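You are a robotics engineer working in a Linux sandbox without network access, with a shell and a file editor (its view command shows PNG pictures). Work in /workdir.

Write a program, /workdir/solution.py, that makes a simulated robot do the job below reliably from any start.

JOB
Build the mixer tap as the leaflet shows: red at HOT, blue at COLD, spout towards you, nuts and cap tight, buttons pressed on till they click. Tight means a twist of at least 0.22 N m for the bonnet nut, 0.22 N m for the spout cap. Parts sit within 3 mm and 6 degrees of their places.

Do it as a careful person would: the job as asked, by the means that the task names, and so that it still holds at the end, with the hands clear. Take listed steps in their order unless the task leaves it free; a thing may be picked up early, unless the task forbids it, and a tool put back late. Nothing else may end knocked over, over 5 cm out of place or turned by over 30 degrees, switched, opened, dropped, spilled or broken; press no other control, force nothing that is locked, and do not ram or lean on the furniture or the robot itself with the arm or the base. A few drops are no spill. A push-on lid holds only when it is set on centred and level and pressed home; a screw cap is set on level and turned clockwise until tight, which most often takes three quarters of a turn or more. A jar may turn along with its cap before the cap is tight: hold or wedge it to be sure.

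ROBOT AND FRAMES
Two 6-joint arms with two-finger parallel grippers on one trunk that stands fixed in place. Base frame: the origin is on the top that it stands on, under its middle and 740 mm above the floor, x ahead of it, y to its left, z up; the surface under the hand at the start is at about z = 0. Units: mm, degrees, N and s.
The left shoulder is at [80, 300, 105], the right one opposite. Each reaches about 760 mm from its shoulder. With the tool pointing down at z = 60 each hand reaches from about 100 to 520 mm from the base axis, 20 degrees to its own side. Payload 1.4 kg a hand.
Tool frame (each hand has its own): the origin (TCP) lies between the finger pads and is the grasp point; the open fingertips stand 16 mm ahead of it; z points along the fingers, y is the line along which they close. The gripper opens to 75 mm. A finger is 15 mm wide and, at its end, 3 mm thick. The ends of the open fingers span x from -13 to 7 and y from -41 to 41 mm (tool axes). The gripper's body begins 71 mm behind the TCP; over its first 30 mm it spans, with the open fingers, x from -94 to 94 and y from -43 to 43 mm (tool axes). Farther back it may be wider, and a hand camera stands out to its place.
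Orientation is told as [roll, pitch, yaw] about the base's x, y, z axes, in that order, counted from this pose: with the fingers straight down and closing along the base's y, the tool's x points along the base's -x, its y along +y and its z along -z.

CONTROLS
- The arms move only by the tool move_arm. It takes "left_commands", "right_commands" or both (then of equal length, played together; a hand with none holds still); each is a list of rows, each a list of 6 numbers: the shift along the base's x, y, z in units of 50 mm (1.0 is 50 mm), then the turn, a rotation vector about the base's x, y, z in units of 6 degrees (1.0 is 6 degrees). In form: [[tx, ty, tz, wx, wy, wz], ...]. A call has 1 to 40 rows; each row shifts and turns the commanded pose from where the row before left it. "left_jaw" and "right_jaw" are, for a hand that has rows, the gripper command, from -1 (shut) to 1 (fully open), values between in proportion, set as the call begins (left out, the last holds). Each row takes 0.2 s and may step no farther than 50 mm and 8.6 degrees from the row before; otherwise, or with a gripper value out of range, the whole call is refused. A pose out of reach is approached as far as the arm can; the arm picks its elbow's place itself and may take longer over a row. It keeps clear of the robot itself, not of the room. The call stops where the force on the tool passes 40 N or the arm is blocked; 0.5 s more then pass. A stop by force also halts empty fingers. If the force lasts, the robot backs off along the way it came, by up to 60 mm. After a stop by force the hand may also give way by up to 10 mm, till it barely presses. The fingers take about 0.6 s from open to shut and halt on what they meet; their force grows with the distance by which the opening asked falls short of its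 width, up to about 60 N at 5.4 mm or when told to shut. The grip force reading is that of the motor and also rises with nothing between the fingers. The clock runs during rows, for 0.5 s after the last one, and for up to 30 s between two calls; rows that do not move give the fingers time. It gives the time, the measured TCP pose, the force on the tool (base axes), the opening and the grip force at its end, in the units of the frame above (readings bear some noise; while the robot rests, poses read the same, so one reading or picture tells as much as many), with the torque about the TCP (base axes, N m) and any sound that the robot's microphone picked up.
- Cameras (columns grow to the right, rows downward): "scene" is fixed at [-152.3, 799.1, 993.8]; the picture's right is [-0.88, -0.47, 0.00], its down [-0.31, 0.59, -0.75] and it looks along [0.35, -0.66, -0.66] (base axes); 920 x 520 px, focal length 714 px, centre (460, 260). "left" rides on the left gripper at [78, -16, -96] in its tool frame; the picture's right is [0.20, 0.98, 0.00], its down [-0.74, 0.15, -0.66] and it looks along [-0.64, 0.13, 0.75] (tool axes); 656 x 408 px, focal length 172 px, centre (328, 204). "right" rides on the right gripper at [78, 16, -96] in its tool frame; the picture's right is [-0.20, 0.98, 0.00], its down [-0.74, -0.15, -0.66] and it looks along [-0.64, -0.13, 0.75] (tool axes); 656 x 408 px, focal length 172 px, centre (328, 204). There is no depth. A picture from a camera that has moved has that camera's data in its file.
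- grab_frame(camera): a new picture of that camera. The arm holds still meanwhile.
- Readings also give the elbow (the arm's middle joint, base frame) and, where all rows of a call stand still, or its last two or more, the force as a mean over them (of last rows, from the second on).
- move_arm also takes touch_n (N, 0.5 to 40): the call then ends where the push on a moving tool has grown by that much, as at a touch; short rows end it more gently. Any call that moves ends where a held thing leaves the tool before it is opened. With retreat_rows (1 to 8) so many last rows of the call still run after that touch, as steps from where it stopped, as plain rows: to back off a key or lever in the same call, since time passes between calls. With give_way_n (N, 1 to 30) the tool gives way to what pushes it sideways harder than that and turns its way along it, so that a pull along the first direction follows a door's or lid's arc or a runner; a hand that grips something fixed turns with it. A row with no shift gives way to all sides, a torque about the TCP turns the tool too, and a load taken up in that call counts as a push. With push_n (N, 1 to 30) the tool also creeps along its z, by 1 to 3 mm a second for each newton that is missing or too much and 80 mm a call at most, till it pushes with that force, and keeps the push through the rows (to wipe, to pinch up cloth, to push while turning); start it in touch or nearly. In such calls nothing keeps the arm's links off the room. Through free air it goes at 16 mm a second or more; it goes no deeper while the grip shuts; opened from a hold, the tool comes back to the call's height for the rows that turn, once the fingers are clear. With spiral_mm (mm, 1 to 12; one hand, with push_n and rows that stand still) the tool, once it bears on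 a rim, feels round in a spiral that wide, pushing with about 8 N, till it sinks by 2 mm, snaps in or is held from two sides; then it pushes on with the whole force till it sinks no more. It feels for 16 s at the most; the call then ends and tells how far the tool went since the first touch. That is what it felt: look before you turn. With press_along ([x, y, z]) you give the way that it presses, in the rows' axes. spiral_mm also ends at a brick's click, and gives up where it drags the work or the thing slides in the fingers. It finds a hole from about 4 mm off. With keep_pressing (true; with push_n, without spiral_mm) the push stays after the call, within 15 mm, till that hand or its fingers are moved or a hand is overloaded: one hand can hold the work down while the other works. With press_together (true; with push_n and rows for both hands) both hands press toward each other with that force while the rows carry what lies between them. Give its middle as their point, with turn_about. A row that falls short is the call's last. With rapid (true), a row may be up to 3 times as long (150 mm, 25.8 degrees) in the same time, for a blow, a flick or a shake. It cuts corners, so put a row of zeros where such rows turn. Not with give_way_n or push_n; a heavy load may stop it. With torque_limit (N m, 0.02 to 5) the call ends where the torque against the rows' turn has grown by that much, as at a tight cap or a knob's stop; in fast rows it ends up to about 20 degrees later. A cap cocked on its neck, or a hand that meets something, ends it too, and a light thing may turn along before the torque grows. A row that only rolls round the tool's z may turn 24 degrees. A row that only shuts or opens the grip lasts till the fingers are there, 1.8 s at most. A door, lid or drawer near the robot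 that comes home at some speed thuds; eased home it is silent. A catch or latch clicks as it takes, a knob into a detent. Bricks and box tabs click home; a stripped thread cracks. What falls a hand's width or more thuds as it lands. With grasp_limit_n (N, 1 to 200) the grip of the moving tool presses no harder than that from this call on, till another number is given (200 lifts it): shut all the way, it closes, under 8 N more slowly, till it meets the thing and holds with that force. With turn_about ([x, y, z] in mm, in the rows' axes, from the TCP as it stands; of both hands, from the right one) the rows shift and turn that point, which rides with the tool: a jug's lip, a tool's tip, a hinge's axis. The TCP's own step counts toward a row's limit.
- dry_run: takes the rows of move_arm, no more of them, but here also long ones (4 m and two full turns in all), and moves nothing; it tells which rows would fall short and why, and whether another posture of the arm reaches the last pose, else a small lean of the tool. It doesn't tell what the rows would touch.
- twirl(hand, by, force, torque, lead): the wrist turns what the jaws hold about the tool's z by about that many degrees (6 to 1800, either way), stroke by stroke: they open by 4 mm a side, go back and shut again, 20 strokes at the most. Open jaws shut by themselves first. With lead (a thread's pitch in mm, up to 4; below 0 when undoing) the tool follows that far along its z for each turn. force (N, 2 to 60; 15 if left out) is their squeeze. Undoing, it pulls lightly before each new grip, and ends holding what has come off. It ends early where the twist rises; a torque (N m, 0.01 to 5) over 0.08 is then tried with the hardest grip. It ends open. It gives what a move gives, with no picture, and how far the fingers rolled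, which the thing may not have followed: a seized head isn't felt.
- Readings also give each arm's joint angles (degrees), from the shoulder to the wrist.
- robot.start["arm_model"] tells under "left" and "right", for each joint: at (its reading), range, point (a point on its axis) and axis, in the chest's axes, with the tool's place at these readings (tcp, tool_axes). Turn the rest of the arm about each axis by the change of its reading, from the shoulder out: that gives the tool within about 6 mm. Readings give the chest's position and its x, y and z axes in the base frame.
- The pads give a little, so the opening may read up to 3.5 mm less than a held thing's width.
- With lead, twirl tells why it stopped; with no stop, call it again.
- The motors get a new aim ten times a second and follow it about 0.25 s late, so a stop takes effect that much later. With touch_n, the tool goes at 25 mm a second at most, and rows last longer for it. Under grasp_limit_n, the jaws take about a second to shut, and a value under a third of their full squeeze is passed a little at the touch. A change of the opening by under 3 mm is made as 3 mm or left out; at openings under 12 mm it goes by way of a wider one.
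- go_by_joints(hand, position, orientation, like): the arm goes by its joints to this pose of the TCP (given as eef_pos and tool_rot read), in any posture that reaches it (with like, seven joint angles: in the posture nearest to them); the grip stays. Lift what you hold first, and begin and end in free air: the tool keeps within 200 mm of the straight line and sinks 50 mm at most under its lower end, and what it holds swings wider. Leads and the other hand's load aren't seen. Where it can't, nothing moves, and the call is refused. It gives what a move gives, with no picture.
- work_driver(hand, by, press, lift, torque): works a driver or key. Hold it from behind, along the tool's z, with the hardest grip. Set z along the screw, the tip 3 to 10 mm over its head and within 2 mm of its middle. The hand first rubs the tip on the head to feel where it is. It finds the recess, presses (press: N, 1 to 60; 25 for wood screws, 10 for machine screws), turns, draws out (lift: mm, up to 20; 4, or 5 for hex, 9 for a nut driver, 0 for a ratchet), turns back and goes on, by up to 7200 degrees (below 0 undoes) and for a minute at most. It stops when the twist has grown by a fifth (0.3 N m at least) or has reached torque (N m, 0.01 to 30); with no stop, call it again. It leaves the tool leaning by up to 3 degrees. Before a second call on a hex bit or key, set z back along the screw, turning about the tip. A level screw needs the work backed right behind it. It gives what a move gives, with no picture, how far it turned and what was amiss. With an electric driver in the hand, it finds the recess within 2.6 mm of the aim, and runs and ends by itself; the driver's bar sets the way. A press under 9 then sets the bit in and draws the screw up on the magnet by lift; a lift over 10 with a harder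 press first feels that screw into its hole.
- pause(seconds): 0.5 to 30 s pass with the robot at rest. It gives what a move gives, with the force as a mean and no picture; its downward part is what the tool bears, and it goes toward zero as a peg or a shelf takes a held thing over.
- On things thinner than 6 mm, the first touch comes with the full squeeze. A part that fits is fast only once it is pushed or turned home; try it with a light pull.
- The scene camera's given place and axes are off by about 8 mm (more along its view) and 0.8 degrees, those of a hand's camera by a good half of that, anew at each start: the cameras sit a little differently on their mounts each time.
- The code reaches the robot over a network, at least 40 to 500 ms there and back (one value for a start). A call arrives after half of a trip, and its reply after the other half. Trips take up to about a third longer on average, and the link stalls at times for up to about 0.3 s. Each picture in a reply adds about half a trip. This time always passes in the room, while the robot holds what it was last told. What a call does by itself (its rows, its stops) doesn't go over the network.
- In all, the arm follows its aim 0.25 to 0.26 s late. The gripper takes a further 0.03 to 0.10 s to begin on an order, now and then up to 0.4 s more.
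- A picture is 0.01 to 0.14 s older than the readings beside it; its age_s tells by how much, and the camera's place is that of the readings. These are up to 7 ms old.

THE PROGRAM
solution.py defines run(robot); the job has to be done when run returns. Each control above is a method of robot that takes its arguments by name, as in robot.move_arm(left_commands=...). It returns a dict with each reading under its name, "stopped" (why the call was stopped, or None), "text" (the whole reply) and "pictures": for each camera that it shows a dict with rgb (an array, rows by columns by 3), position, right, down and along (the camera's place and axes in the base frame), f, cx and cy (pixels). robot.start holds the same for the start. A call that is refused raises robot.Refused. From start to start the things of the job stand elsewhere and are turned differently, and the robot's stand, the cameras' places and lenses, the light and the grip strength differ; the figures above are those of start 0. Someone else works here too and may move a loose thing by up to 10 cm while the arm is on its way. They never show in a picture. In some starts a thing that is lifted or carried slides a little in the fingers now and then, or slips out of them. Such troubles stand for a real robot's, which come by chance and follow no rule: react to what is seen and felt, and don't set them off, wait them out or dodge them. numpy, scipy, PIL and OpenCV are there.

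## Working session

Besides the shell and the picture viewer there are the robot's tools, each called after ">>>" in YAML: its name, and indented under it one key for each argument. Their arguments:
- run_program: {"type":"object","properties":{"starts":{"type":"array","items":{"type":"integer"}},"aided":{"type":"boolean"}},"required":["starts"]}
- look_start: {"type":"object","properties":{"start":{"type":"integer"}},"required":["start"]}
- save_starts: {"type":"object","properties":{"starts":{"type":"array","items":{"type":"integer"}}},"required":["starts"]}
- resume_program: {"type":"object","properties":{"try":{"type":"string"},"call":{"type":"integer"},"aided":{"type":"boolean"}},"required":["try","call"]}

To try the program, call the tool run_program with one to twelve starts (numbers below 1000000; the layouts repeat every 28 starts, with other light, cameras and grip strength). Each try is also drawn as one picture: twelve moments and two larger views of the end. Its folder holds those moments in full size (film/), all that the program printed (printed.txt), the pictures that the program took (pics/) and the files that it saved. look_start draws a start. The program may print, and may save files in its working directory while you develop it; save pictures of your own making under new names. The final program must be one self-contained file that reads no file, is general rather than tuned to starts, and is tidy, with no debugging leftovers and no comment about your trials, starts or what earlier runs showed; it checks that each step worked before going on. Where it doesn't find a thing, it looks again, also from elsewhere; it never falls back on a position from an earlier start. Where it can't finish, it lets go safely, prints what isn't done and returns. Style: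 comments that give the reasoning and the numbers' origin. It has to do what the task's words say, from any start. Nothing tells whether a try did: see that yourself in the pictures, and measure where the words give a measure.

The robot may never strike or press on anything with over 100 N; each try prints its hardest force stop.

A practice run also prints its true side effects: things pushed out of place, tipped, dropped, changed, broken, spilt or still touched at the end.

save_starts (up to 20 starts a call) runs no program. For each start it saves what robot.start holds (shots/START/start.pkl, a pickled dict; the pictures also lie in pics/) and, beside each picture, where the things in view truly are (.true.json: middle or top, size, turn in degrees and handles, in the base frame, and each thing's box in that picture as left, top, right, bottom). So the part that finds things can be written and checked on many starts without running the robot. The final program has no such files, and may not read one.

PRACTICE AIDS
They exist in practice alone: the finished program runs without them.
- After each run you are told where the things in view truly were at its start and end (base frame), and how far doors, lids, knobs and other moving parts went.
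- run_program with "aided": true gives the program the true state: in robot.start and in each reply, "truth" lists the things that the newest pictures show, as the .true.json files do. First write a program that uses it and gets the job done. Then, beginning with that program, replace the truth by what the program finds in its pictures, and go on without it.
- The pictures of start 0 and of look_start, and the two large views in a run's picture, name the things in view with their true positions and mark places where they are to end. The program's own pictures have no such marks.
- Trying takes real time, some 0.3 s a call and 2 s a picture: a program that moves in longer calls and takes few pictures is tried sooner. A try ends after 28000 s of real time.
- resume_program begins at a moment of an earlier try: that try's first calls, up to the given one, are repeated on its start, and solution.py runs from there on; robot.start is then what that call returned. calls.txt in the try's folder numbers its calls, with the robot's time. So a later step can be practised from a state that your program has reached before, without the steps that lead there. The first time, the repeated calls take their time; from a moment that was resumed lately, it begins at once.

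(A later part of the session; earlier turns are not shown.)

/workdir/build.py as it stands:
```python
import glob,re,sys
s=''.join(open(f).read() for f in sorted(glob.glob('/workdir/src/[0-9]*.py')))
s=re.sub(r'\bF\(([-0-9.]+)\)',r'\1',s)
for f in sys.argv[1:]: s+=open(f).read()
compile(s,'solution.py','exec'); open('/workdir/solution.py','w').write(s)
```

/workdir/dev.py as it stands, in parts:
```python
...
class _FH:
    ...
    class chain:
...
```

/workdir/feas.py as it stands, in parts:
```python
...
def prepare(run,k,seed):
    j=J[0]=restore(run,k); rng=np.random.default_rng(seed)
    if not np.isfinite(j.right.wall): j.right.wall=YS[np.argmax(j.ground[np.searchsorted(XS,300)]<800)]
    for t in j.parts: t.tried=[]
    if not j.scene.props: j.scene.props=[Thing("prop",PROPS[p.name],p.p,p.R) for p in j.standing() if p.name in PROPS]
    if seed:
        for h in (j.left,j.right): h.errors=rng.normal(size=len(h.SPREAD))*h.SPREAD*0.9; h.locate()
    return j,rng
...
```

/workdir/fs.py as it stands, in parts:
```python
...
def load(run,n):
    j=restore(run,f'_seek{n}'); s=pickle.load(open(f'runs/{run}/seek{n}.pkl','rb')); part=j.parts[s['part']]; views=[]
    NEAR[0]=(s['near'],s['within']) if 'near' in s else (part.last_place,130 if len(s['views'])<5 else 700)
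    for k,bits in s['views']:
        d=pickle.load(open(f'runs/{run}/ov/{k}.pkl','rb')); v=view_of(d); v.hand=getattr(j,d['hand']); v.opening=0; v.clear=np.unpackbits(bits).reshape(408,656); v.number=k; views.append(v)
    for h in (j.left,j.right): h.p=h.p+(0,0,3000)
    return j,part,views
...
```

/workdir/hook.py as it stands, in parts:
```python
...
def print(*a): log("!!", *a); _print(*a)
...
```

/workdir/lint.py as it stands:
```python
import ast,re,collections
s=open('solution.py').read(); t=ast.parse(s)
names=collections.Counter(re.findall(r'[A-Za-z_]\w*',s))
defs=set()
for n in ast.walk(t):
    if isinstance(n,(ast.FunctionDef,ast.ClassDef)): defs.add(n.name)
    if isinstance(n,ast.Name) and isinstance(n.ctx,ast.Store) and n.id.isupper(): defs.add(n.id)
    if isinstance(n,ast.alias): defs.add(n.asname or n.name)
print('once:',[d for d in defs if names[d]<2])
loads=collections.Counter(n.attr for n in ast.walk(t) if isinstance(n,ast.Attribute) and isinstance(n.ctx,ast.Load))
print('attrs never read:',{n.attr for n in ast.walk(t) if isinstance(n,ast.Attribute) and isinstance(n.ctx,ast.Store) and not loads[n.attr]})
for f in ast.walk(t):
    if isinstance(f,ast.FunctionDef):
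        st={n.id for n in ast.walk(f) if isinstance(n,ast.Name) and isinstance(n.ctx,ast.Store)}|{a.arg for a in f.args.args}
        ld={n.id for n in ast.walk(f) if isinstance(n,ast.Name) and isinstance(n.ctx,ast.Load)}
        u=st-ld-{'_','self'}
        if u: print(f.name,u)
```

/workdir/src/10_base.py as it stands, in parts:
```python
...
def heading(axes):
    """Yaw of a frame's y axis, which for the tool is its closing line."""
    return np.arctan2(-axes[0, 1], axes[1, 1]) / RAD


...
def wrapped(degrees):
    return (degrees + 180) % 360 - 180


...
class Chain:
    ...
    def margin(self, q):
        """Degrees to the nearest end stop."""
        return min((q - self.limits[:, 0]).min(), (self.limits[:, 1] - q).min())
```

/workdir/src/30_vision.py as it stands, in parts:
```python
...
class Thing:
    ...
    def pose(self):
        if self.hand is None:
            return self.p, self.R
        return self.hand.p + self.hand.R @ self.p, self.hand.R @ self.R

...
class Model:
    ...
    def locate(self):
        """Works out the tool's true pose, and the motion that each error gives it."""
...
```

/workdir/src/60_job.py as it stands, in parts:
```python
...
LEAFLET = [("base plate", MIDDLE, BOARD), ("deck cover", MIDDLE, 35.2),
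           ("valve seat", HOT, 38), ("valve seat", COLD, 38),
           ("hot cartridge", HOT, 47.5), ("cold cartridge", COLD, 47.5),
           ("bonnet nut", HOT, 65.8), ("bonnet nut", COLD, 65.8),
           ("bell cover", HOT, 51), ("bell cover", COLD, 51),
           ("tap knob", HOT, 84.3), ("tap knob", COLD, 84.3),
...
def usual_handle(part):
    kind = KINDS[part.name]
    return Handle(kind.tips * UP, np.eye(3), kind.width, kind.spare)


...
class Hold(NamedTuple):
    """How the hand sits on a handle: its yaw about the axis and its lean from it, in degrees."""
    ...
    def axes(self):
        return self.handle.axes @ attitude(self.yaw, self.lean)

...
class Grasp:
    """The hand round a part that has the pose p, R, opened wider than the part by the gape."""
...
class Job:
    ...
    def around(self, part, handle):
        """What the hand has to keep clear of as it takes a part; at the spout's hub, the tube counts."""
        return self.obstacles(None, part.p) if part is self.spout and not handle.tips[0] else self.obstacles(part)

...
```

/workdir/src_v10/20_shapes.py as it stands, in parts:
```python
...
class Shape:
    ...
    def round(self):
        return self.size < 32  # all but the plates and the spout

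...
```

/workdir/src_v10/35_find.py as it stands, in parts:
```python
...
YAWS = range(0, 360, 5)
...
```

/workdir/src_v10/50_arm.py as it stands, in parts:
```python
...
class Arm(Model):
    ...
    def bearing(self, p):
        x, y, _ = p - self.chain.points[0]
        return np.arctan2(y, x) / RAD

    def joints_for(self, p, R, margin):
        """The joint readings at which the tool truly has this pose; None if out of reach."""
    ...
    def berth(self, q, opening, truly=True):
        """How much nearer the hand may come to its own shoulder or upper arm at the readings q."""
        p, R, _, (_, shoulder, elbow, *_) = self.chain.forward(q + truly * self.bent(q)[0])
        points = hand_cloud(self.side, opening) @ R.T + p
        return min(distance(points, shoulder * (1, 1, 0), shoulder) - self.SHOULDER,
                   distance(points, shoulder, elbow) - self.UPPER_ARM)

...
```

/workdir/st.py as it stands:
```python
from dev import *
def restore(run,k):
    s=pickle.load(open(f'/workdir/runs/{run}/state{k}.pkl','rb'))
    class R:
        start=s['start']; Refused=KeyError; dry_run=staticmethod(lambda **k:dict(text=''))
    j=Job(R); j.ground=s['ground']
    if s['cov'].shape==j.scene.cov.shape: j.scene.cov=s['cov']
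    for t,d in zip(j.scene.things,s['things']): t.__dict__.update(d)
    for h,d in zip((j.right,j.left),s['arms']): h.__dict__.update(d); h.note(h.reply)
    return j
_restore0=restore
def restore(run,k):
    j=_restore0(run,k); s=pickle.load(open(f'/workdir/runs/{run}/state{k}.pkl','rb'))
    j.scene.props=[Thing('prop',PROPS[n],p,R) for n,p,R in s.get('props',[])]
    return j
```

```bash
cd /workdir && export OMP_NUM_THREADS=1 && cat > t40.py <<'E'
from feas import *
np.set_printoptions(suppress=True,precision=1,linewidth=220)
E={e[0]:e[1] for e in pickle.load(open('errs.pkl','rb'))}
for run,k in (('030_start202',18),('030_start210',17)):
  j,_=prepare(run,k,0); arm=j.right
  part=min((p for p in j.parts if p.name==LEAFLET[k][0] and p.loose),key=lambda p:np.hypot(p.p[0]-60,p.p[1]+300)); h=usual_handle(part); ob=j.around(part,h)
  for s in (49,164):
    arm.errors=E[s].copy(); arm.locate(); rows=[]
    for lean in range(-55,56,5):
      for yaw in YAWS:
        hold=Hold(h,yaw,lean); tool=hold.axes()
        if abs(wrapped(heading(tool)-arm.bearing(part.p)))>112: continue
        g=Grasp(arm,part,part.p,np.eye(3),hold,ob); res=[]
        for p,R in (g.pose(g.hover),g.pose()):
            q=arm.joints_for(p,R,-5)
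            if q is None: break
            res.append((arm.berth(q,g.opening,False),arm.berth(q,g.opening),arm.chain.margin(q),q[2]))
        else:
            m=np.min(res,0); rows.append((min(m[0]-1,m[1]+3),lean,yaw,bool(g.fits),g.room,round(g.lift,1),m))
    rows=sorted([r for r in rows if r[6][2]>0],key=lambda r:-r[0])
    print(run,s)
    for r in [r for r in rows if r[3]][:3]+[r for r in rows if not r[3] and r[5]<12][:3]: print('  ',*r[1:])
E
python3 t40.py
```

```text
030_start202 49
   -40 325 True 5 4.3 [  4.3  -3.6  17.4 130.6]
   -40 320 True 5 4.3 [  4.4  -6.   17.6 131. ]
   -35 315 True 2 0.1 [ -4.4  -8.4  19.3 133.5]
   -20 40 False 2 7.5 [ -8.9 -19.3  22.3 141.4]
   -15 255 False 0 6.1 [-20.6 -31.8  21.3 148.3]
   -15 250 False 2 11.8 [-23.6 -32.1  20.7 149. ]
030_start202 164
   -40 325 True 5 4.3 [  6.8  -3.2  15.9 130.4]
   -40 320 True 5 4.3 [  6.8  -5.5  16.1 130.9]
   -35 320 True 9 0.1 [ -3.5  -5.7  17.6 132.8]
   -20 40 False 2 7.5 [ -7.8 -17.8  20.9 140.9]
   -15 255 False 0 6.1 [-25.1 -30.3  19.8 148.4]
   -15 250 False 2 11.8 [-27.6 -31.1  19.2 149.1]
030_start210 49
   -30 315 True 0 0.5 [  3.6  -6.1  23.7 137. ]
   -25 315 True 9 0.0 [  1.5  -6.3  25.  139. ]
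   -30 295 True 2 2.6 [  6.2  -6.3  24.9 140.8]
   -30 320 False 0 5.3 [  2.   -4.9  22.4 135.7]
   -35 315 False 0 10.3 [ 11.2  -5.8  21.7 134.7]
   -40 310 False 0 10.1 [  8.3  -6.4  19.9 133.5]
030_start210 164
   -30 295 True 2 2.6 [  1.9  -4.6  23.5 140.8]
   -30 315 True 0 0.5 [  5.3  -4.7  22.3 136.8]
   -25 315 True 9 0.0 [  3.   -4.9  23.7 138.7]
   -30 320 False 0 5.3 [  4.1  -3.5  21.  135.5]
   -35 315 False 0 10.3 [  7.9  -4.2  20.3 134.6]
   -40 310 False 0 10.1 [  4.6  -4.7  18.6 133.4]
```

```bash
cd /workdir && export OMP_NUM_THREADS=1 && rm -rf src_v10 && cp -r src src_v10 && python3 build.py && python3 lint.py && awk 'length>120' solution.py | wc -l && tail -25 solution.py && head -22 solution.py && md5sum solution.py && cp solution.py final_v10.py
```

```text
once: ['run']
attrs never read: set()
0
        if arm.load:
            arm.touch(arm.p * (1, 1, 0), arm.R, 5)
            arm.load = None
            arm.send([], rest=4, opening=min(75, arm.opening + 12))
            arm.rise(40)

    def finish(self):
        """Empties the hands and takes them clear, as far as that goes."""
        for action in (self.recover, partial(self.lower, self.right), partial(self.lower, self.left),
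                       partial(self.park, self.right), partial(self.park, self.left)):
            try:
                action()
            except Trouble as trouble:
                print(f"Trouble: {trouble}.")


def run(robot):
    job = Job(robot)
    try:
        job.build()
    except Exception as trouble:  # whatever it is, the hands still have to let go
        print(f"Giving up: {trouble}.")
    job.finish()
    undone = job.faults + [name for name, _, _ in job.steps]
    print(f"Not done: {', '.join(undone)}." if undone else "The tap is built.")
"""Builds the mixer tap of the leaflet.

The parts fit their posts to about a millimetre, but the arms' readings are off by a centimetre
and several degrees. So all work is steered by the hand cameras: every part has a model of its
edges, and each picture refines the parts' poses and the arms' errors together.

Both hands first look over the table. The right one then mounts the parts in the leaflet's
order; what it cannot take as it lies is first moved to the middle of the table, by either hand.
A part that has slipped or been moved is looked for, set upright and taken again.

Lengths are in mm and angles in degrees. A pose is a point p and a matrix R of axes in the base frame.
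"""
import re
from functools import cached_property, lru_cache, partial
from itertools import product
from typing import NamedTuple

import cv2
import numpy as np
from scipy.spatial import ConvexHull
from scipy.spatial.transform import Rotation

d0a431cdba636d45a2ac698a3e814072  solution.py
```

>>> run_program:
  starts: [224,226,228,230,233,235,238,241,244,247,250]

```text
start 224: the program ran to its end; ended at 1688 s after 868 calls; force stops 0; side effects: none; picture: runs/032_start224/film.png
truly, at the start (base frame, mm): base plate middle [346.0, 127.0, 17.0], turned 0.0 degrees; deck cover middle [319.0, 34.0, 8.0], turned -2.0 degrees; valve seat middle [247.0, -67.0, 5.0], turned -112.0 degrees; hot cartridge middle [177.0, 208.0, 39.0], turned -77.0 degrees; bell cover middle [436.0, -212.0, 17.0], turned -94.0 degrees; tap knob middle [406.0, 213.0, 12.0], turned -86.0 degrees; bearing ring middle [179.0, -267.0, 4.0], turned -93.0 degrees; valve seat middle [207.0, -111.0, 5.0], turned -82.0 degrees; bell cover middle [428.0, -311.0, 17.0], turned -74.0 degrees; tap knob middle [492.0, 201.0, 12.0], turned -78.0 degrees; bearing ring middle [243.0, -336.0, 4.0], turned -85.0 degrees; diverter middle [226.0, 219.0, 21.0], turned -77.0 degrees; spout middle [482.0, -395.0, 40.0], turned -89.0 degrees; bonnet nut middle [426.0, -40.0, 7.0], turned -89.0 degrees; hot button middle [175.0, -201.0, 6.0], turned -121.0 degrees; bonnet nut middle [411.0, -146.0, 7.0], turned -92.0 degrees
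truly, at the end (base frame, mm): base plate middle [323.0, -190.0, 33.0], turned 90.0 degrees; deck cover middle [323.0, -190.0, 43.0], turned 90.0 degrees; bell cover middle [322.0, -91.0, 68.0], turned -115.0 degrees; tap knob middle [323.0, -90.0, 96.0], turned 165.0 degrees; bearing ring middle [323.0, -190.0, 55.0], turned -58.0 degrees; bell cover middle [322.0, -290.0, 68.0], turned -134.0 degrees; tap knob middle [323.0, -290.0, 96.0], turned -167.0 degrees; bearing ring middle [324.0, -191.0, 95.0], turned 1.0 degrees; diverter middle [323.0, -190.0, 95.0], turned -144.0 degrees; spout middle [251.0, -188.0, 91.0], turned -92.0 degrees; hot button middle [323.0, -90.0, 114.0], turned -95.0 degrees; cold button middle [323.0, -290.0, 114.0], turned -175.0 degrees; spout cap middle [323.0, -190.0, 110.0], turned -100.0 degrees; buffer middle [278.0, 310.0, 21.0], turned 0.0 degrees; fridge door middle [328.0, 560.0, 46.0], turned -90.0 degrees; drilled block middle [229.0, 219.0, 8.0], turned -76.0 degrees
The tap is built.

start 226: the program ran to its end; ended at 1771 s after 917 calls; force stops 0; side effects: none; picture: runs/032_start226/film.png
truly, at the start (base frame, mm): base plate middle [328.0, 101.0, 17.0], turned 0.0 degrees; deck cover middle [275.0, 8.0, 8.0], turned 4.0 degrees; valve seat middle [169.0, -107.0, 5.0], turned -104.0 degrees; hot cartridge middle [204.0, 185.0, 39.0], turned -84.0 degrees; bell cover middle [421.0, -242.0, 17.0], turned -91.0 degrees; tap knob middle [400.0, 207.0, 12.0], turned -99.0 degrees; bearing ring middle [167.0, -215.0, 4.0], turned -52.0 degrees; valve seat middle [223.0, -77.0, 5.0], turned -106.0 degrees; cold cartridge middle [303.0, 197.0, 39.0], turned -84.0 degrees; bell cover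 middle [460.0, -317.0, 17.0], turned -74.0 degrees; tap knob middle [523.0, 192.0, 12.0], turned -84.0 degrees; bearing ring middle [173.0, -290.0, 4.0], turned -62.0 degrees; diverter middle [254.0, 191.0, 21.0], turned -84.0 degrees; spout middle [411.0, -399.0, 40.0], turned -98.0 degrees; bonnet nut middle [449.0, -75.0, 7.0], turned -69.0 degrees; hot button middle [247.0, -264.0, 6.0], turned -84.0 degrees
truly, at the end (base frame, mm): base plate middle [323.0, -190.0, 33.0], turned 90.0 degrees; deck cover middle [323.0, -191.0, 43.0], turned 90.0 degrees; bell cover middle [323.0, -90.0, 68.0], turned -63.0 degrees; tap knob middle [323.0, -90.0, 96.0], turned -155.0 degrees; bearing ring middle [323.0, -190.0, 55.0], turned -44.0 degrees; bell cover middle [323.0, -290.0, 68.0], turned -71.0 degrees; tap knob middle [322.0, -290.0, 96.0], turned 170.0 degrees; bearing ring middle [323.0, -190.0, 95.0], turned -15.0 degrees; diverter middle [323.0, -189.0, 95.0], turned 179.0 degrees; spout middle [251.0, -189.0, 91.0], turned -91.0 degrees; hot button middle [323.0, -90.0, 114.0], turned -133.0 degrees; cold button middle [323.0, -290.0, 114.0], turned 165.0 degrees; spout cap middle [323.0, -190.0, 110.0], turned -93.0 degrees; buffer middle [278.0, 310.0, 21.0], turned 0.0 degrees; wooden stand middle [415.0, -400.0, 17.0], turned -98.0 degrees; fridge door middle [328.0, 560.0, 46.0], turned -90.0 degrees
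The tap is built.

start 228: the program ran to its end; ended at 1996 s after 881 calls; force stops 0; side effects: none; picture: runs/032_start228/film.png
truly, at the start (base frame, mm): base plate middle [328.0, 118.0, 17.0], turned 4.0 degrees; deck cover middle [311.0, 33.0, 8.0], turned 1.0 degrees; valve seat middle [160.0, -112.0, 5.0], turned -71.0 degrees; hot cartridge middle [229.0, 225.0, 39.0], turned -100.0 degrees; bell cover middle [415.0, -225.0, 17.0], turned -91.0 degrees; tap knob middle [390.0, 227.0, 12.0], turned -85.0 degrees; bearing ring middle [193.0, -267.0, 4.0], turned -62.0 degrees; valve seat middle [232.0, -55.0, 5.0], turned -115.0 degrees; cold cartridge middle [328.0, 208.0, 39.0], turned -100.0 degrees; bell cover middle [423.0, -330.0, 17.0], turned -69.0 degrees; tap knob middle [575.0, 160.0, 12.0], turned -80.0 degrees; diverter middle [279.0, 216.0, 21.0], turned -100.0 degrees; spout middle [380.0, -438.0, 40.0], turned -89.0 degrees; bonnet nut middle [413.0, -71.0, 7.0], turned -91.0 degrees; hot button middle [185.0, -161.0, 6.0], turned -108.0 degrees; bonnet nut middle [424.0, -136.0, 7.0], turned -63.0 degrees
truly, at the end (base frame, mm): base plate middle [323.0, -189.0, 33.0], turned 90.0 degrees; deck cover middle [323.0, -191.0, 43.0], turned 90.0 degrees; bell cover middle [323.0, -91.0, 68.0], turned -115.0 degrees; tap knob middle [323.0, -90.0, 96.0], turned -140.0 degrees; bearing ring middle [323.0, -190.0, 55.0], turned -105.0 degrees; bell cover middle [323.0, -290.0, 68.0], turned -80.0 degrees; tap knob middle [323.0, -290.0, 96.0], turned 177.0 degrees; bearing ring middle [324.0, -191.0, 95.0], turned -3.0 degrees; diverter middle [323.0, -190.0, 95.0], turned 150.0 degrees; spout middle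 [251.0, -189.0, 91.0], turned -91.0 degrees; hot button middle [323.0, -90.0, 114.0], turned -133.0 degrees; cold button middle [323.0, -290.0, 114.0], turned 152.0 degrees; spout cap middle [323.0, -190.0, 110.0], turned -74.0 degrees; buffer middle [278.0, 310.0, 21.0], turned 0.0 degrees; fridge door middle [328.0, 560.0, 46.0], turned -90.0 degrees; wooden stand middle [384.0, -439.0, 17.0], turned -89.0 degrees
Trouble: the tap knob is not where it was.
The tap is built.

start 230: the program ran to its end; ended at 2116 s after 1053 calls; force stops 0; side effects: none; picture: runs/032_start230/film.png
truly, at the start (base frame, mm): base plate middle [360.0, 115.0, 17.0], turned 1.0 degrees; deck cover middle [276.0, 27.0, 8.0], turned 1.0 degrees; valve seat middle [179.0, -47.0, 5.0], turned -126.0 degrees; hot cartridge middle [129.0, 222.0, 39.0], turned -109.0 degrees; bell cover middle [417.0, -222.0, 17.0], turned -80.0 degrees; tap knob middle [376.0, 222.0, 12.0], turned -69.0 degrees; bearing ring middle [160.0, -226.0, 4.0], turned -116.0 degrees; valve seat middle [196.0, -119.0, 5.0], turned -105.0 degrees; cold cartridge middle [224.0, 189.0, 39.0], turned -109.0 degrees; bell cover middle [435.0, -309.0, 17.0], turned -94.0 degrees; tap knob middle [598.0, 112.0, 12.0], turned -101.0 degrees; bearing ring middle [228.0, -347.0, 4.0], turned -89.0 degrees; diverter middle [176.0, 205.0, 21.0], turned -109.0 degrees; spout middle [389.0, -413.0, 40.0], turned -78.0 degrees; bonnet nut middle [438.0, -81.0, 7.0], turned -91.0 degrees; hot button middle [233.0, -110.0, 6.0], turned -96.0 degrees
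truly, at the end (base frame, mm): base plate middle [323.0, -190.0, 33.0], turned 90.0 degrees; deck cover middle [323.0, -191.0, 43.0], turned 90.0 degrees; bell cover middle [323.0, -90.0, 68.0], turned -64.0 degrees; tap knob middle [323.0, -290.0, 96.0], turned 161.0 degrees; bearing ring middle [323.0, -190.0, 55.0], turned -98.0 degrees; bell cover middle [323.0, -289.0, 68.0], turned -94.0 degrees; tap knob middle [323.0, -90.0, 96.0], turned -130.0 degrees; bearing ring middle [323.0, -190.0, 95.0], turned -18.0 degrees; spout middle [251.0, -189.0, 91.0], turned -92.0 degrees; hot button middle [323.0, -90.0, 114.0], turned -143.0 degrees; cold button middle [323.0, -290.0, 114.0], turned -141.0 degrees; spout cap middle [323.0, -190.0, 110.0], turned 17.0 degrees; buffer middle [278.0, 310.0, 21.0], turned 0.0 degrees; fridge door middle [328.0, 560.0, 46.0], turned -90.0 degrees; wooden stand middle [396.0, -434.0, 17.0], turned -80.0 degrees; drilled block middle [177.0, 205.0, 8.0], turned -109.0 degrees
Trouble: the spout slipped out of the fingers.
The tap is built.

start 233: the program ran to its end; ended at 1946 s after 901 calls; force stops 0; side effects: none; picture: runs/032_start233/film.png
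truly, at the start (base frame, mm): base plate middle [307.0, 112.0, 17.0], turned 6.0 degrees; deck cover middle [361.0, 12.0, 8.0], turned 1.0 degrees; valve seat middle [132.0, -101.0, 5.0], turned -56.0 degrees; bell cover middle [413.0, -236.0, 17.0], turned -96.0 degrees; tap knob middle [369.0, 221.0, 12.0], turned -88.0 degrees; bearing ring middle [165.0, -214.0, 4.0], turned -104.0 degrees; valve seat middle [230.0, -73.0, 5.0], turned -55.0 degrees; cold cartridge middle [295.0, 218.0, 39.0], turned -85.0 degrees; bell cover middle [461.0, -316.0, 17.0], turned -80.0 degrees; tap knob middle [509.0, 162.0, 12.0], turned -70.0 degrees; bearing ring middle [222.0, -350.0, 4.0], turned -83.0 degrees; diverter middle [245.0, 213.0, 21.0], turned -85.0 degrees; spout middle [435.0, -410.0, 40.0], turned -101.0 degrees; bonnet nut middle [410.0, -60.0, 7.0], turned -95.0 degrees; hot button middle [208.0, -149.0, 6.0], turned -79.0 degrees; bonnet nut middle [447.0, -127.0, 7.0], turned -90.0 degrees
truly, at the end (base frame, mm): base plate middle [323.0, -189.0, 33.0], turned 90.0 degrees; deck cover middle [322.0, -190.0, 43.0], turned 90.0 degrees; bell cover middle [323.0, -90.0, 68.0], turned -71.0 degrees; tap knob middle [323.0, -290.0, 96.0], turned 140.0 degrees; bearing ring middle [323.0, -190.0, 55.0], turned -96.0 degrees; bell cover middle [323.0, -291.0, 68.0], turned -175.0 degrees; tap knob middle [323.0, -90.0, 96.0], turned 100.0 degrees; bearing ring middle [324.0, -190.0, 95.0], turned -22.0 degrees; diverter middle [323.0, -190.0, 95.0], turned 170.0 degrees; spout middle [251.0, -188.0, 91.0], turned -92.0 degrees; hot button middle [323.0, -90.0, 114.0], turned -109.0 degrees; cold button middle [323.0, -290.0, 114.0], turned 170.0 degrees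; spout cap middle [323.0, -190.0, 110.0], turned -79.0 degrees; buffer middle [278.0, 310.0, 21.0], turned 0.0 degrees; fridge door middle [328.0, 560.0, 46.0], turned -90.0 degrees; drilled block middle [247.0, 213.0, 8.0], turned -85.0 degrees
Trouble: the spout cap slipped out of the fingers.
The tap is built.

start 235: the program ran to its end; ended at 1521 s after 862 calls; force stops 0; side effects: none; picture: runs/032_start235/film.png
truly, at the start (base frame, mm): base plate middle [343.0, 113.0, 17.0], turned 0.0 degrees; deck cover middle [296.0, 31.0, 8.0], turned -1.0 degrees; valve seat middle [180.0, -110.0, 5.0], turned -114.0 degrees; hot cartridge middle [155.0, 186.0, 39.0], turned -90.0 degrees; bell cover middle [465.0, -224.0, 17.0], turned -90.0 degrees; tap knob middle [334.0, 227.0, 12.0], turned -94.0 degrees; bearing ring middle [176.0, -228.0, 4.0], turned -108.0 degrees; valve seat middle [222.0, -58.0, 5.0], turned -65.0 degrees; cold cartridge middle [255.0, 186.0, 39.0], turned -90.0 degrees; bell cover middle [415.0, -325.0, 17.0], turned -85.0 degrees; tap knob middle [590.0, 175.0, 12.0], turned -71.0 degrees; bearing ring middle [232.0, -390.0, 4.0], turned -118.0 degrees; diverter middle [205.0, 186.0, 21.0], turned -90.0 degrees; spout middle [389.0, -435.0, 40.0], turned -91.0 degrees; bonnet nut middle [469.0, -58.0, 7.0], turned -80.0 degrees; hot button middle [241.0, -108.0, 6.0], turned -101.0 degrees
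truly, at the end (base frame, mm): base plate middle [323.0, -189.0, 33.0], turned 90.0 degrees; deck cover middle [323.0, -190.0, 43.0], turned 90.0 degrees; bell cover middle [323.0, -90.0, 68.0], turned -122.0 degrees; tap knob middle [323.0, -90.0, 96.0], turned -163.0 degrees; bearing ring middle [322.0, -190.0, 55.0], turned -93.0 degrees; bell cover middle [322.0, -290.0, 68.0], turned -100.0 degrees; tap knob middle [322.0, -290.0, 96.0], turned -180.0 degrees; bearing ring middle [324.0, -190.0, 95.0], turned -80.0 degrees; diverter middle [323.0, -190.0, 95.0], turned 179.0 degrees; spout middle [251.0, -189.0, 91.0], turned -91.0 degrees; hot button middle [323.0, -90.0, 114.0], turned -146.0 degrees; cold button middle [323.0, -290.0, 114.0], turned -156.0 degrees; spout cap middle [323.0, -190.0, 110.0], turned -77.0 degrees; buffer middle [278.0, 310.0, 21.0], turned 0.0 degrees; fridge door middle [328.0, 560.0, 46.0], turned -90.0 degrees; wooden stand middle [393.0, -436.0, 17.0], turned -91.0 degrees
The tap is built.

start 238: the program ran to its end; ended at 1720 s after 906 calls; force stops 0; side effects: none; picture: runs/032_start238/film.png
truly, at the start (base frame, mm): base plate middle [335.0, 116.0, 17.0], turned 0.0 degrees; deck cover middle [326.0, 15.0, 8.0], turned 3.0 degrees; valve seat middle [180.0, -74.0, 5.0], turned -113.0 degrees; hot cartridge middle [235.0, 206.0, 39.0], turned -100.0 degrees; bell cover middle [424.0, -235.0, 17.0], turned -79.0 degrees; tap knob middle [404.0, 229.0, 12.0], turned -80.0 degrees; bearing ring middle [166.0, -215.0, 4.0], turned -85.0 degrees; valve seat middle [219.0, -116.0, 5.0], turned -119.0 degrees; cold cartridge middle [333.0, 188.0, 39.0], turned -100.0 degrees; bell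 cover middle [418.0, -336.0, 17.0], turned -98.0 degrees; tap knob middle [527.0, 120.0, 12.0], turned -111.0 degrees; bearing ring middle [156.0, -300.0, 4.0], turned -69.0 degrees; diverter middle [284.0, 197.0, 21.0], turned -100.0 degrees; spout middle [383.0, -414.0, 40.0], turned -91.0 degrees; bonnet nut middle [422.0, -73.0, 7.0], turned -98.0 degrees; hot button middle [235.0, -69.0, 6.0], turned -111.0 degrees
truly, at the end (base frame, mm): base plate middle [323.0, -189.0, 33.0], turned 90.0 degrees; deck cover middle [322.0, -190.0, 43.0], turned 90.0 degrees; bell cover middle [322.0, -90.0, 68.0], turned -50.0 degrees; tap knob middle [323.0, -290.0, 96.0], turned 174.0 degrees; bearing ring middle [323.0, -190.0, 55.0], turned -78.0 degrees; bell cover middle [322.0, -290.0, 68.0], turned -105.0 degrees; tap knob middle [323.0, -90.0, 96.0], turned -142.0 degrees; bearing ring middle [324.0, -190.0, 95.0], turned -18.0 degrees; diverter middle [323.0, -190.0, 95.0], turned 159.0 degrees; spout middle [251.0, -190.0, 91.0], turned -91.0 degrees; hot button middle [323.0, -90.0, 114.0], turned -157.0 degrees; cold button middle [323.0, -290.0, 114.0], turned -140.0 degrees; spout cap middle [323.0, -190.0, 110.0], turned -69.0 degrees; buffer middle [278.0, 310.0, 21.0], turned 0.0 degrees; wooden stand middle [385.0, -414.0, 17.0], turned -91.0 degrees; fridge door middle [328.0, 560.0, 46.0], turned -90.0 degrees
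The tap is built.

start 241: the program ran to its end; ended at 1684 s after 882 calls; force stops 0; side effects: none; picture: runs/032_start241/film.png
truly, at the start (base frame, mm): base plate middle [343.0, 113.0, 17.0], turned 0.0 degrees; deck cover middle [306.0, 36.0, 8.0], turned 1.0 degrees; valve seat middle [155.0, -153.0, 5.0], turned -88.0 degrees; bell cover middle [450.0, -234.0, 17.0], turned -81.0 degrees; tap knob middle [402.0, 212.0, 12.0], turned -86.0 degrees; bearing ring middle [171.0, -206.0, 4.0], turned -108.0 degrees; valve seat middle [248.0, -104.0, 5.0], turned -75.0 degrees; cold cartridge middle [334.0, 198.0, 39.0], turned -80.0 degrees; bell cover middle [438.0, -310.0, 17.0], turned -90.0 degrees; tap knob middle [533.0, 173.0, 12.0], turned -69.0 degrees; bearing ring middle [234.0, -322.0, 4.0], turned -88.0 degrees; spout middle [394.0, -407.0, 40.0], turned -72.0 degrees; bonnet nut middle [427.0, -69.0, 7.0], turned -99.0 degrees; hot button middle [251.0, -256.0, 6.0], turned -82.0 degrees; bonnet nut middle [464.0, -155.0, 7.0], turned -90.0 degrees; cold button middle [209.0, -271.0, 6.0], turned -59.0 degrees
truly, at the end (base frame, mm): base plate middle [323.0, -189.0, 33.0], turned 90.0 degrees; deck cover middle [323.0, -191.0, 43.0], turned 90.0 degrees; bell cover middle [322.0, -90.0, 68.0], turned -40.0 degrees; tap knob middle [323.0, -91.0, 96.0], turned 158.0 degrees; bearing ring middle [323.0, -190.0, 55.0], turned -167.0 degrees; bell cover middle [323.0, -290.0, 68.0], turned -90.0 degrees; tap knob middle [323.0, -290.0, 96.0], turned -174.0 degrees; bearing ring middle [324.0, -190.0, 95.0], turned 5.0 degrees; diverter middle [323.0, -190.0, 95.0], turned -180.0 degrees; spout middle [251.0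, -189.0, 91.0], turned -92.0 degrees; hot button middle [323.0, -90.0, 114.0], turned -136.0 degrees; cold button middle [323.0, -290.0, 114.0], turned -114.0 degrees; spout cap middle [323.0, -190.0, 110.0], turned -42.0 degrees; buffer middle [278.0, 310.0, 21.0], turned 0.0 degrees; wooden stand middle [394.0, -407.0, 17.0], turned -72.0 degrees; fridge door middle [328.0, 560.0, 46.0], turned -90.0 degrees
Trouble: the bearing ring is not where it was.
The tap is built.

start 244: the program ran to its end; ended at 1645 s after 917 calls; force stops 0; side effects: none; picture: runs/032_start244/film.png
truly, at the start (base frame, mm): base plate middle [329.0, 115.0, 17.0], turned -1.0 degrees; deck cover middle [309.0, 32.0, 8.0], turned 0.0 degrees; valve seat middle [163.0, -133.0, 5.0], turned -51.0 degrees; hot cartridge middle [141.0, 241.0, 39.0], turned -113.0 degrees; bell cover middle [441.0, -236.0, 17.0], turned -82.0 degrees; tap knob middle [351.0, 218.0, 12.0], turned -74.0 degrees; bearing ring middle [242.0, -271.0, 4.0], turned -88.0 degrees; valve seat middle [208.0, -71.0, 5.0], turned -61.0 degrees; cold cartridge middle [233.0, 203.0, 39.0], turned -113.0 degrees; bell cover middle [438.0, -310.0, 17.0], turned -90.0 degrees; tap knob middle [516.0, 161.0, 12.0], turned -61.0 degrees; bearing ring middle [239.0, -361.0, 4.0], turned -93.0 degrees; diverter middle [187.0, 222.0, 21.0], turned -113.0 degrees; spout middle [411.0, -378.0, 40.0], turned -91.0 degrees; bonnet nut middle [409.0, -59.0, 7.0], turned -89.0 degrees; hot button middle [179.0, -202.0, 6.0], turned -73.0 degrees
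truly, at the end (base frame, mm): base plate middle [323.0, -189.0, 33.0], turned 90.0 degrees; deck cover middle [323.0, -191.0, 43.0], turned 90.0 degrees; bell cover middle [322.0, -91.0, 68.0], turned -52.0 degrees; tap knob middle [322.0, -290.0, 96.0], turned 133.0 degrees; bearing ring middle [322.0, -190.0, 55.0], turned 172.0 degrees; bell cover middle [322.0, -290.0, 68.0], turned -180.0 degrees; tap knob middle [323.0, -90.0, 96.0], turned 167.0 degrees; bearing ring middle [324.0, -190.0, 95.0], turned -51.0 degrees; diverter middle [323.0, -190.0, 95.0], turned 133.0 degrees; spout middle [251.0, -189.0, 91.0], turned -91.0 degrees; hot button middle [323.0, -90.0, 114.0], turned -28.0 degrees; cold button middle [323.0, -290.0, 114.0], turned -150.0 degrees; spout cap middle [323.0, -190.0, 110.0], turned -36.0 degrees; buffer middle [278.0, 310.0, 21.0], turned 0.0 degrees; wooden stand middle [412.0, -378.0, 17.0], turned -90.0 degrees; drilled block middle [186.0, 217.0, 8.0], turned -113.0 degrees
The tap is built.

start 247: the program ran to its end; ended at 1991 s after 946 calls; force stops 0; side effects: none; picture: runs/032_start247/film.png
truly, at the start (base frame, mm): base plate middle [343.0, 113.0, 17.0], turned 0.0 degrees; deck cover middle [351.0, 28.0, 8.0], turned -6.0 degrees; valve seat middle [150.0, -147.0, 5.0], turned -116.0 degrees; hot cartridge middle [169.0, 210.0, 39.0], turned -104.0 degrees; bell cover middle [456.0, -227.0, 17.0], turned -77.0 degrees; tap knob middle [378.0, 226.0, 12.0], turned -107.0 degrees; bearing ring middle [173.0, -257.0, 4.0], turned -90.0 degrees; valve seat middle [182.0, -100.0, 5.0], turned -94.0 degrees; cold cartridge middle [266.0, 186.0, 39.0], turned -104.0 degrees; bell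 cover middle [432.0, -317.0, 17.0], turned -88.0 degrees; tap knob middle [516.0, 219.0, 12.0], turned -92.0 degrees; bearing ring middle [170.0, -332.0, 4.0], turned -91.0 degrees; diverter middle [218.0, 198.0, 21.0], turned -104.0 degrees; spout middle [364.0, -387.0, 40.0], turned -90.0 degrees; bonnet nut middle [460.0, -81.0, 7.0], turned -84.0 degrees; hot button middle [228.0, -159.0, 6.0], turned -74.0 degrees
truly, at the end (base frame, mm): base plate middle [323.0, -190.0, 33.0], turned 90.0 degrees; deck cover middle [323.0, -191.0, 43.0], turned 90.0 degrees; bell cover middle [323.0, -91.0, 68.0], turned -36.0 degrees; tap knob middle [323.0, -90.0, 96.0], turned 174.0 degrees; bearing ring middle [323.0, -190.0, 55.0], turned -64.0 degrees; bell cover middle [323.0, -290.0, 68.0], turned -147.0 degrees; tap knob middle [322.0, -290.0, 96.0], turned 144.0 degrees; bearing ring middle [324.0, -191.0, 95.0], turned -32.0 degrees; diverter middle [323.0, -190.0, 95.0], turned 157.0 degrees; spout middle [251.0, -190.0, 91.0], turned -91.0 degrees; hot button middle [323.0, -90.0, 114.0], turned -118.0 degrees; cold button middle [323.0, -290.0, 114.0], turned 164.0 degrees; spout cap middle [323.0, -190.0, 110.0], turned -93.0 degrees; buffer middle [278.0, 310.0, 21.0], turned 0.0 degrees; wooden stand middle [365.0, -387.0, 17.0], turned -90.0 degrees; fridge door middle [328.0, 560.0, 46.0], turned -90.0 degrees
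Trouble: the deck cover is not where it was.
Trouble: the hot cartridge slipped out of the fingers.
Trouble: the cold cartridge slipped out of the fingers.
The tap is built.

start 250: the program ran to its end; ended at 2477 s after 1407 calls; force stops 0; side effects: none; picture: runs/032_start250/film.png
truly, at the start (base frame, mm): base plate middle [343.0, 113.0, 17.0], turned 0.0 degrees; deck cover middle [332.0, 25.0, 8.0], turned 1.0 degrees; valve seat middle [162.0, -48.0, 5.0], turned -78.0 degrees; bell cover middle [443.0, -228.0, 17.0], turned -86.0 degrees; tap knob middle [389.0, 214.0, 12.0], turned -119.0 degrees; bearing ring middle [152.0, -185.0, 4.0], turned -61.0 degrees; valve seat middle [200.0, -120.0, 5.0], turned -63.0 degrees; cold cartridge middle [312.0, 194.0, 39.0], turned -83.0 degrees; bell cover middle [440.0, -327.0, 17.0], turned -84.0 degrees; tap knob middle [602.0, 132.0, 12.0], turned -91.0 degrees; bearing ring middle [230.0, -375.0, 4.0], turned -106.0 degrees; diverter middle [262.0, 188.0, 21.0], turned -83.0 degrees; spout middle [376.0, -433.0, 40.0], turned -90.0 degrees; bonnet nut middle [445.0, -50.0, 7.0], turned -82.0 degrees; hot button middle [227.0, -162.0, 6.0], turned -92.0 degrees; bonnet nut middle [423.0, -126.0, 7.0], turned -67.0 degrees
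truly, at the end (base frame, mm): base plate middle [323.0, -190.0, 33.0], turned 90.0 degrees; deck cover middle [323.0, -189.0, 43.0], turned 90.0 degrees; bell cover middle [323.0, -91.0, 68.0], turned -56.0 degrees; tap knob middle [323.0, -90.0, 96.0], turned 136.0 degrees; bearing ring middle [323.0, -190.0, 55.0], turned -67.0 degrees; bell cover middle [323.0, -290.0, 68.0], turned -89.0 degrees; tap knob middle [323.0, -290.0, 96.0], turned -145.0 degrees; bearing ring middle [324.0, -191.0, 95.0], turned -60.0 degrees; diverter middle [323.0, -190.0, 95.0], turned 179.0 degrees; spout middle [251.0, -188.0, 91.0], turned -92.0 degrees; hot button middle [323.0, -90.0, 114.0], turned -132.0 degrees; cold button middle [323.0, -290.0, 114.0], turned 32.0 degrees; spout cap middle [323.0, -190.0, 110.0], turned -26.0 degrees; buffer middle [278.0, 310.0, 21.0], turned 0.0 degrees; wooden stand middle [377.0, -433.0, 17.0], turned -90.0 degrees; fridge door middle [328.0, 560.0, 46.0], turned -90.0 degrees
Trouble: the bonnet nut slipped out of the fingers.
Trouble: the bell cover is not where it was.
Trouble: the cold button slipped out of the fingers.
Trouble: the cold button is not where it should be.
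The tap is built.
```

View /workdir/runs/032_start250/film.png

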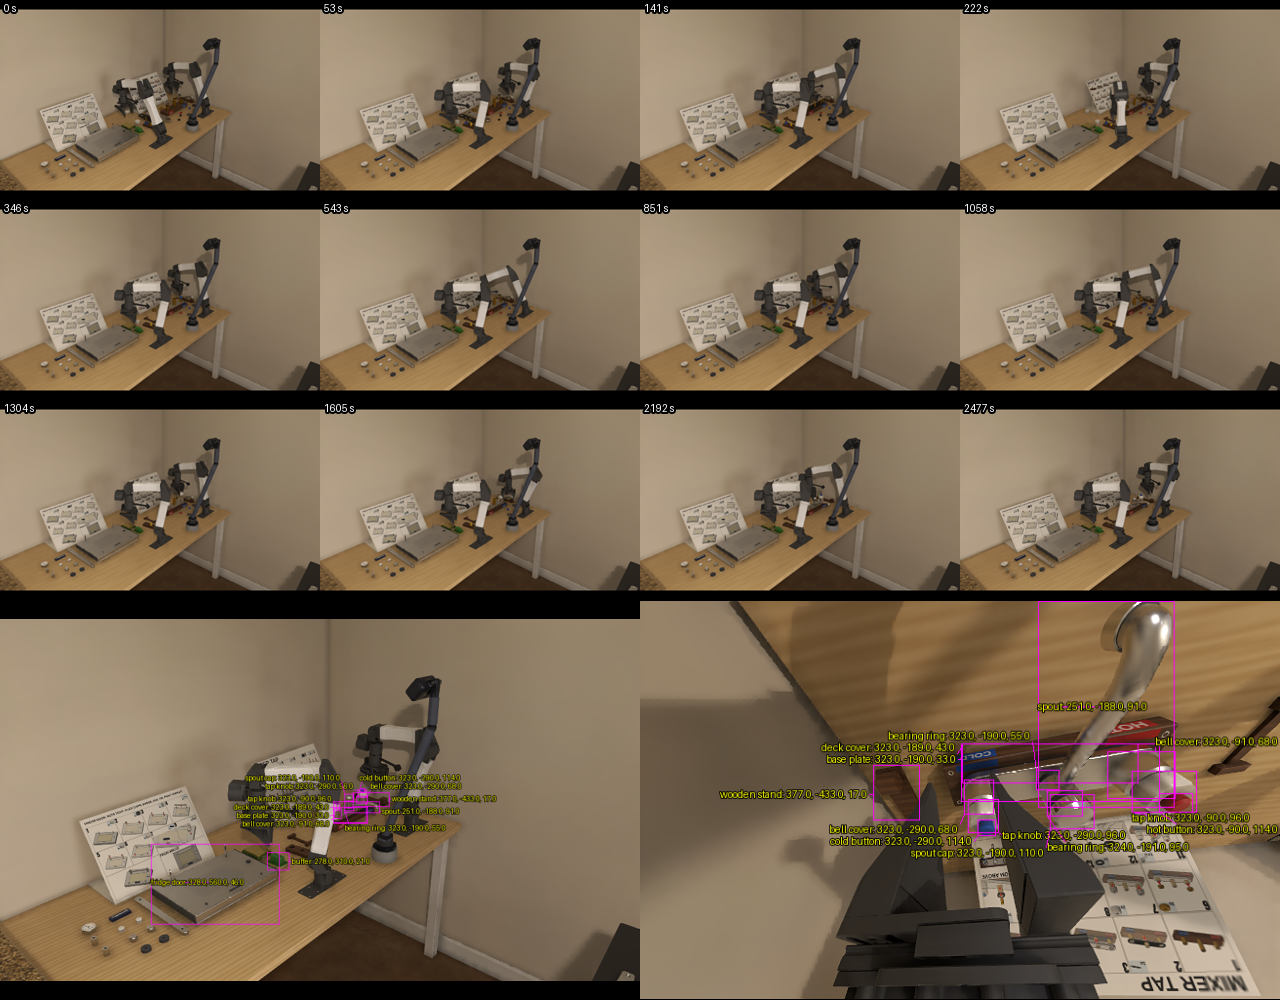

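```bash
cd /workdir && ls runs/032_start250 runs/032_start250/film; ls runs/032_start250/pics | wc -l; ls runs/032_start250/pics | tail -4; du -sh runs; df -h /workdir | tail -1
```

```text
runs/032_start250:
calls.txt
film
film.png
pics
printed.txt
solution.py

runs/032_start250/film:
00_0s.png
01_53s.png
02_141s.png
03_222s.png
04_346s.png
05_543s.png
06_851s.png
07_1058s.png
08_1304s.png
09_1605s.png
10_2192s.png
11_2477s.png
670
690_right.json
690_right.png
693_right.json
693_right.png
42G	runs
/dev/vda        252G   44G   38G  54% /
```

```bash
cd /workdir && cat smoke.py | head -20; du -sh runs/030_start202/* | sort -h | tail -3; for d in runs/0[01][0-9]_* runs/02[0-3]_*; do case $d in *019_start119*) ;; *) rm -rf $d/ov;; esac; done; du -sh runs; df -h /workdir | tail -1
```

```text
# runs solution.py against an ideal arm whose cameras draw the program's own belief; catches coding slips only
import sys,os,pickle,runpy,numpy as np,cv2,copy
from scipy.spatial.transform import Rotation as Ro
run,k=sys.argv[1],int(sys.argv[2]) if len(sys.argv)>2 else -1
os.makedirs('/tmp/smoke',exist_ok=True); os.chdir('/tmp/smoke')
G=runpy.run_path('/workdir/solution.py'); G=G['Arm'].send.__globals__
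class Fake:
    class Refused(Exception): pass
    def __init__(s,start,reply):
        s.start=start; s.r={a:copy.deepcopy(b) for a,b in reply.items() if a not in('pictures','arm_model')}; s.n=0; s.job=None
        s.ch={h:G['Chain'](start['arm_model'][h],np.array(start['chest position'])) for h in('left','right')}
    def pose(s,h): return np.array(s.r[h+'_eef_pos']),Ro.from_euler('xyz',s.r[h+'_tool_rot'],degrees=True).as_matrix()
    def move_arm(s,**a):
        s.r['text']='heard: snap' if 'push_n' in a else ''; s.r['stopped']=None
        for h in('left','right'):
            if h+'_commands' not in a: continue
            assert 1<=len(a[h+'_commands'])<=40
            p,R=s.pose(h); q=np.array(s.r[h+'_joint angles'])
            for row in a[h+'_commands']:
                row=np.array(row,float); assert np.linalg.norm(row[:3])<=1 and np.linalg.norm(row[3:])*6<=8.6
4.0M	runs/030_start202/state_seek9.pkl
120M	runs/030_start202/pics
248M	runs/030_start202/ov
31G	runs
/dev/vda        252G   33G   49G  40% /
```

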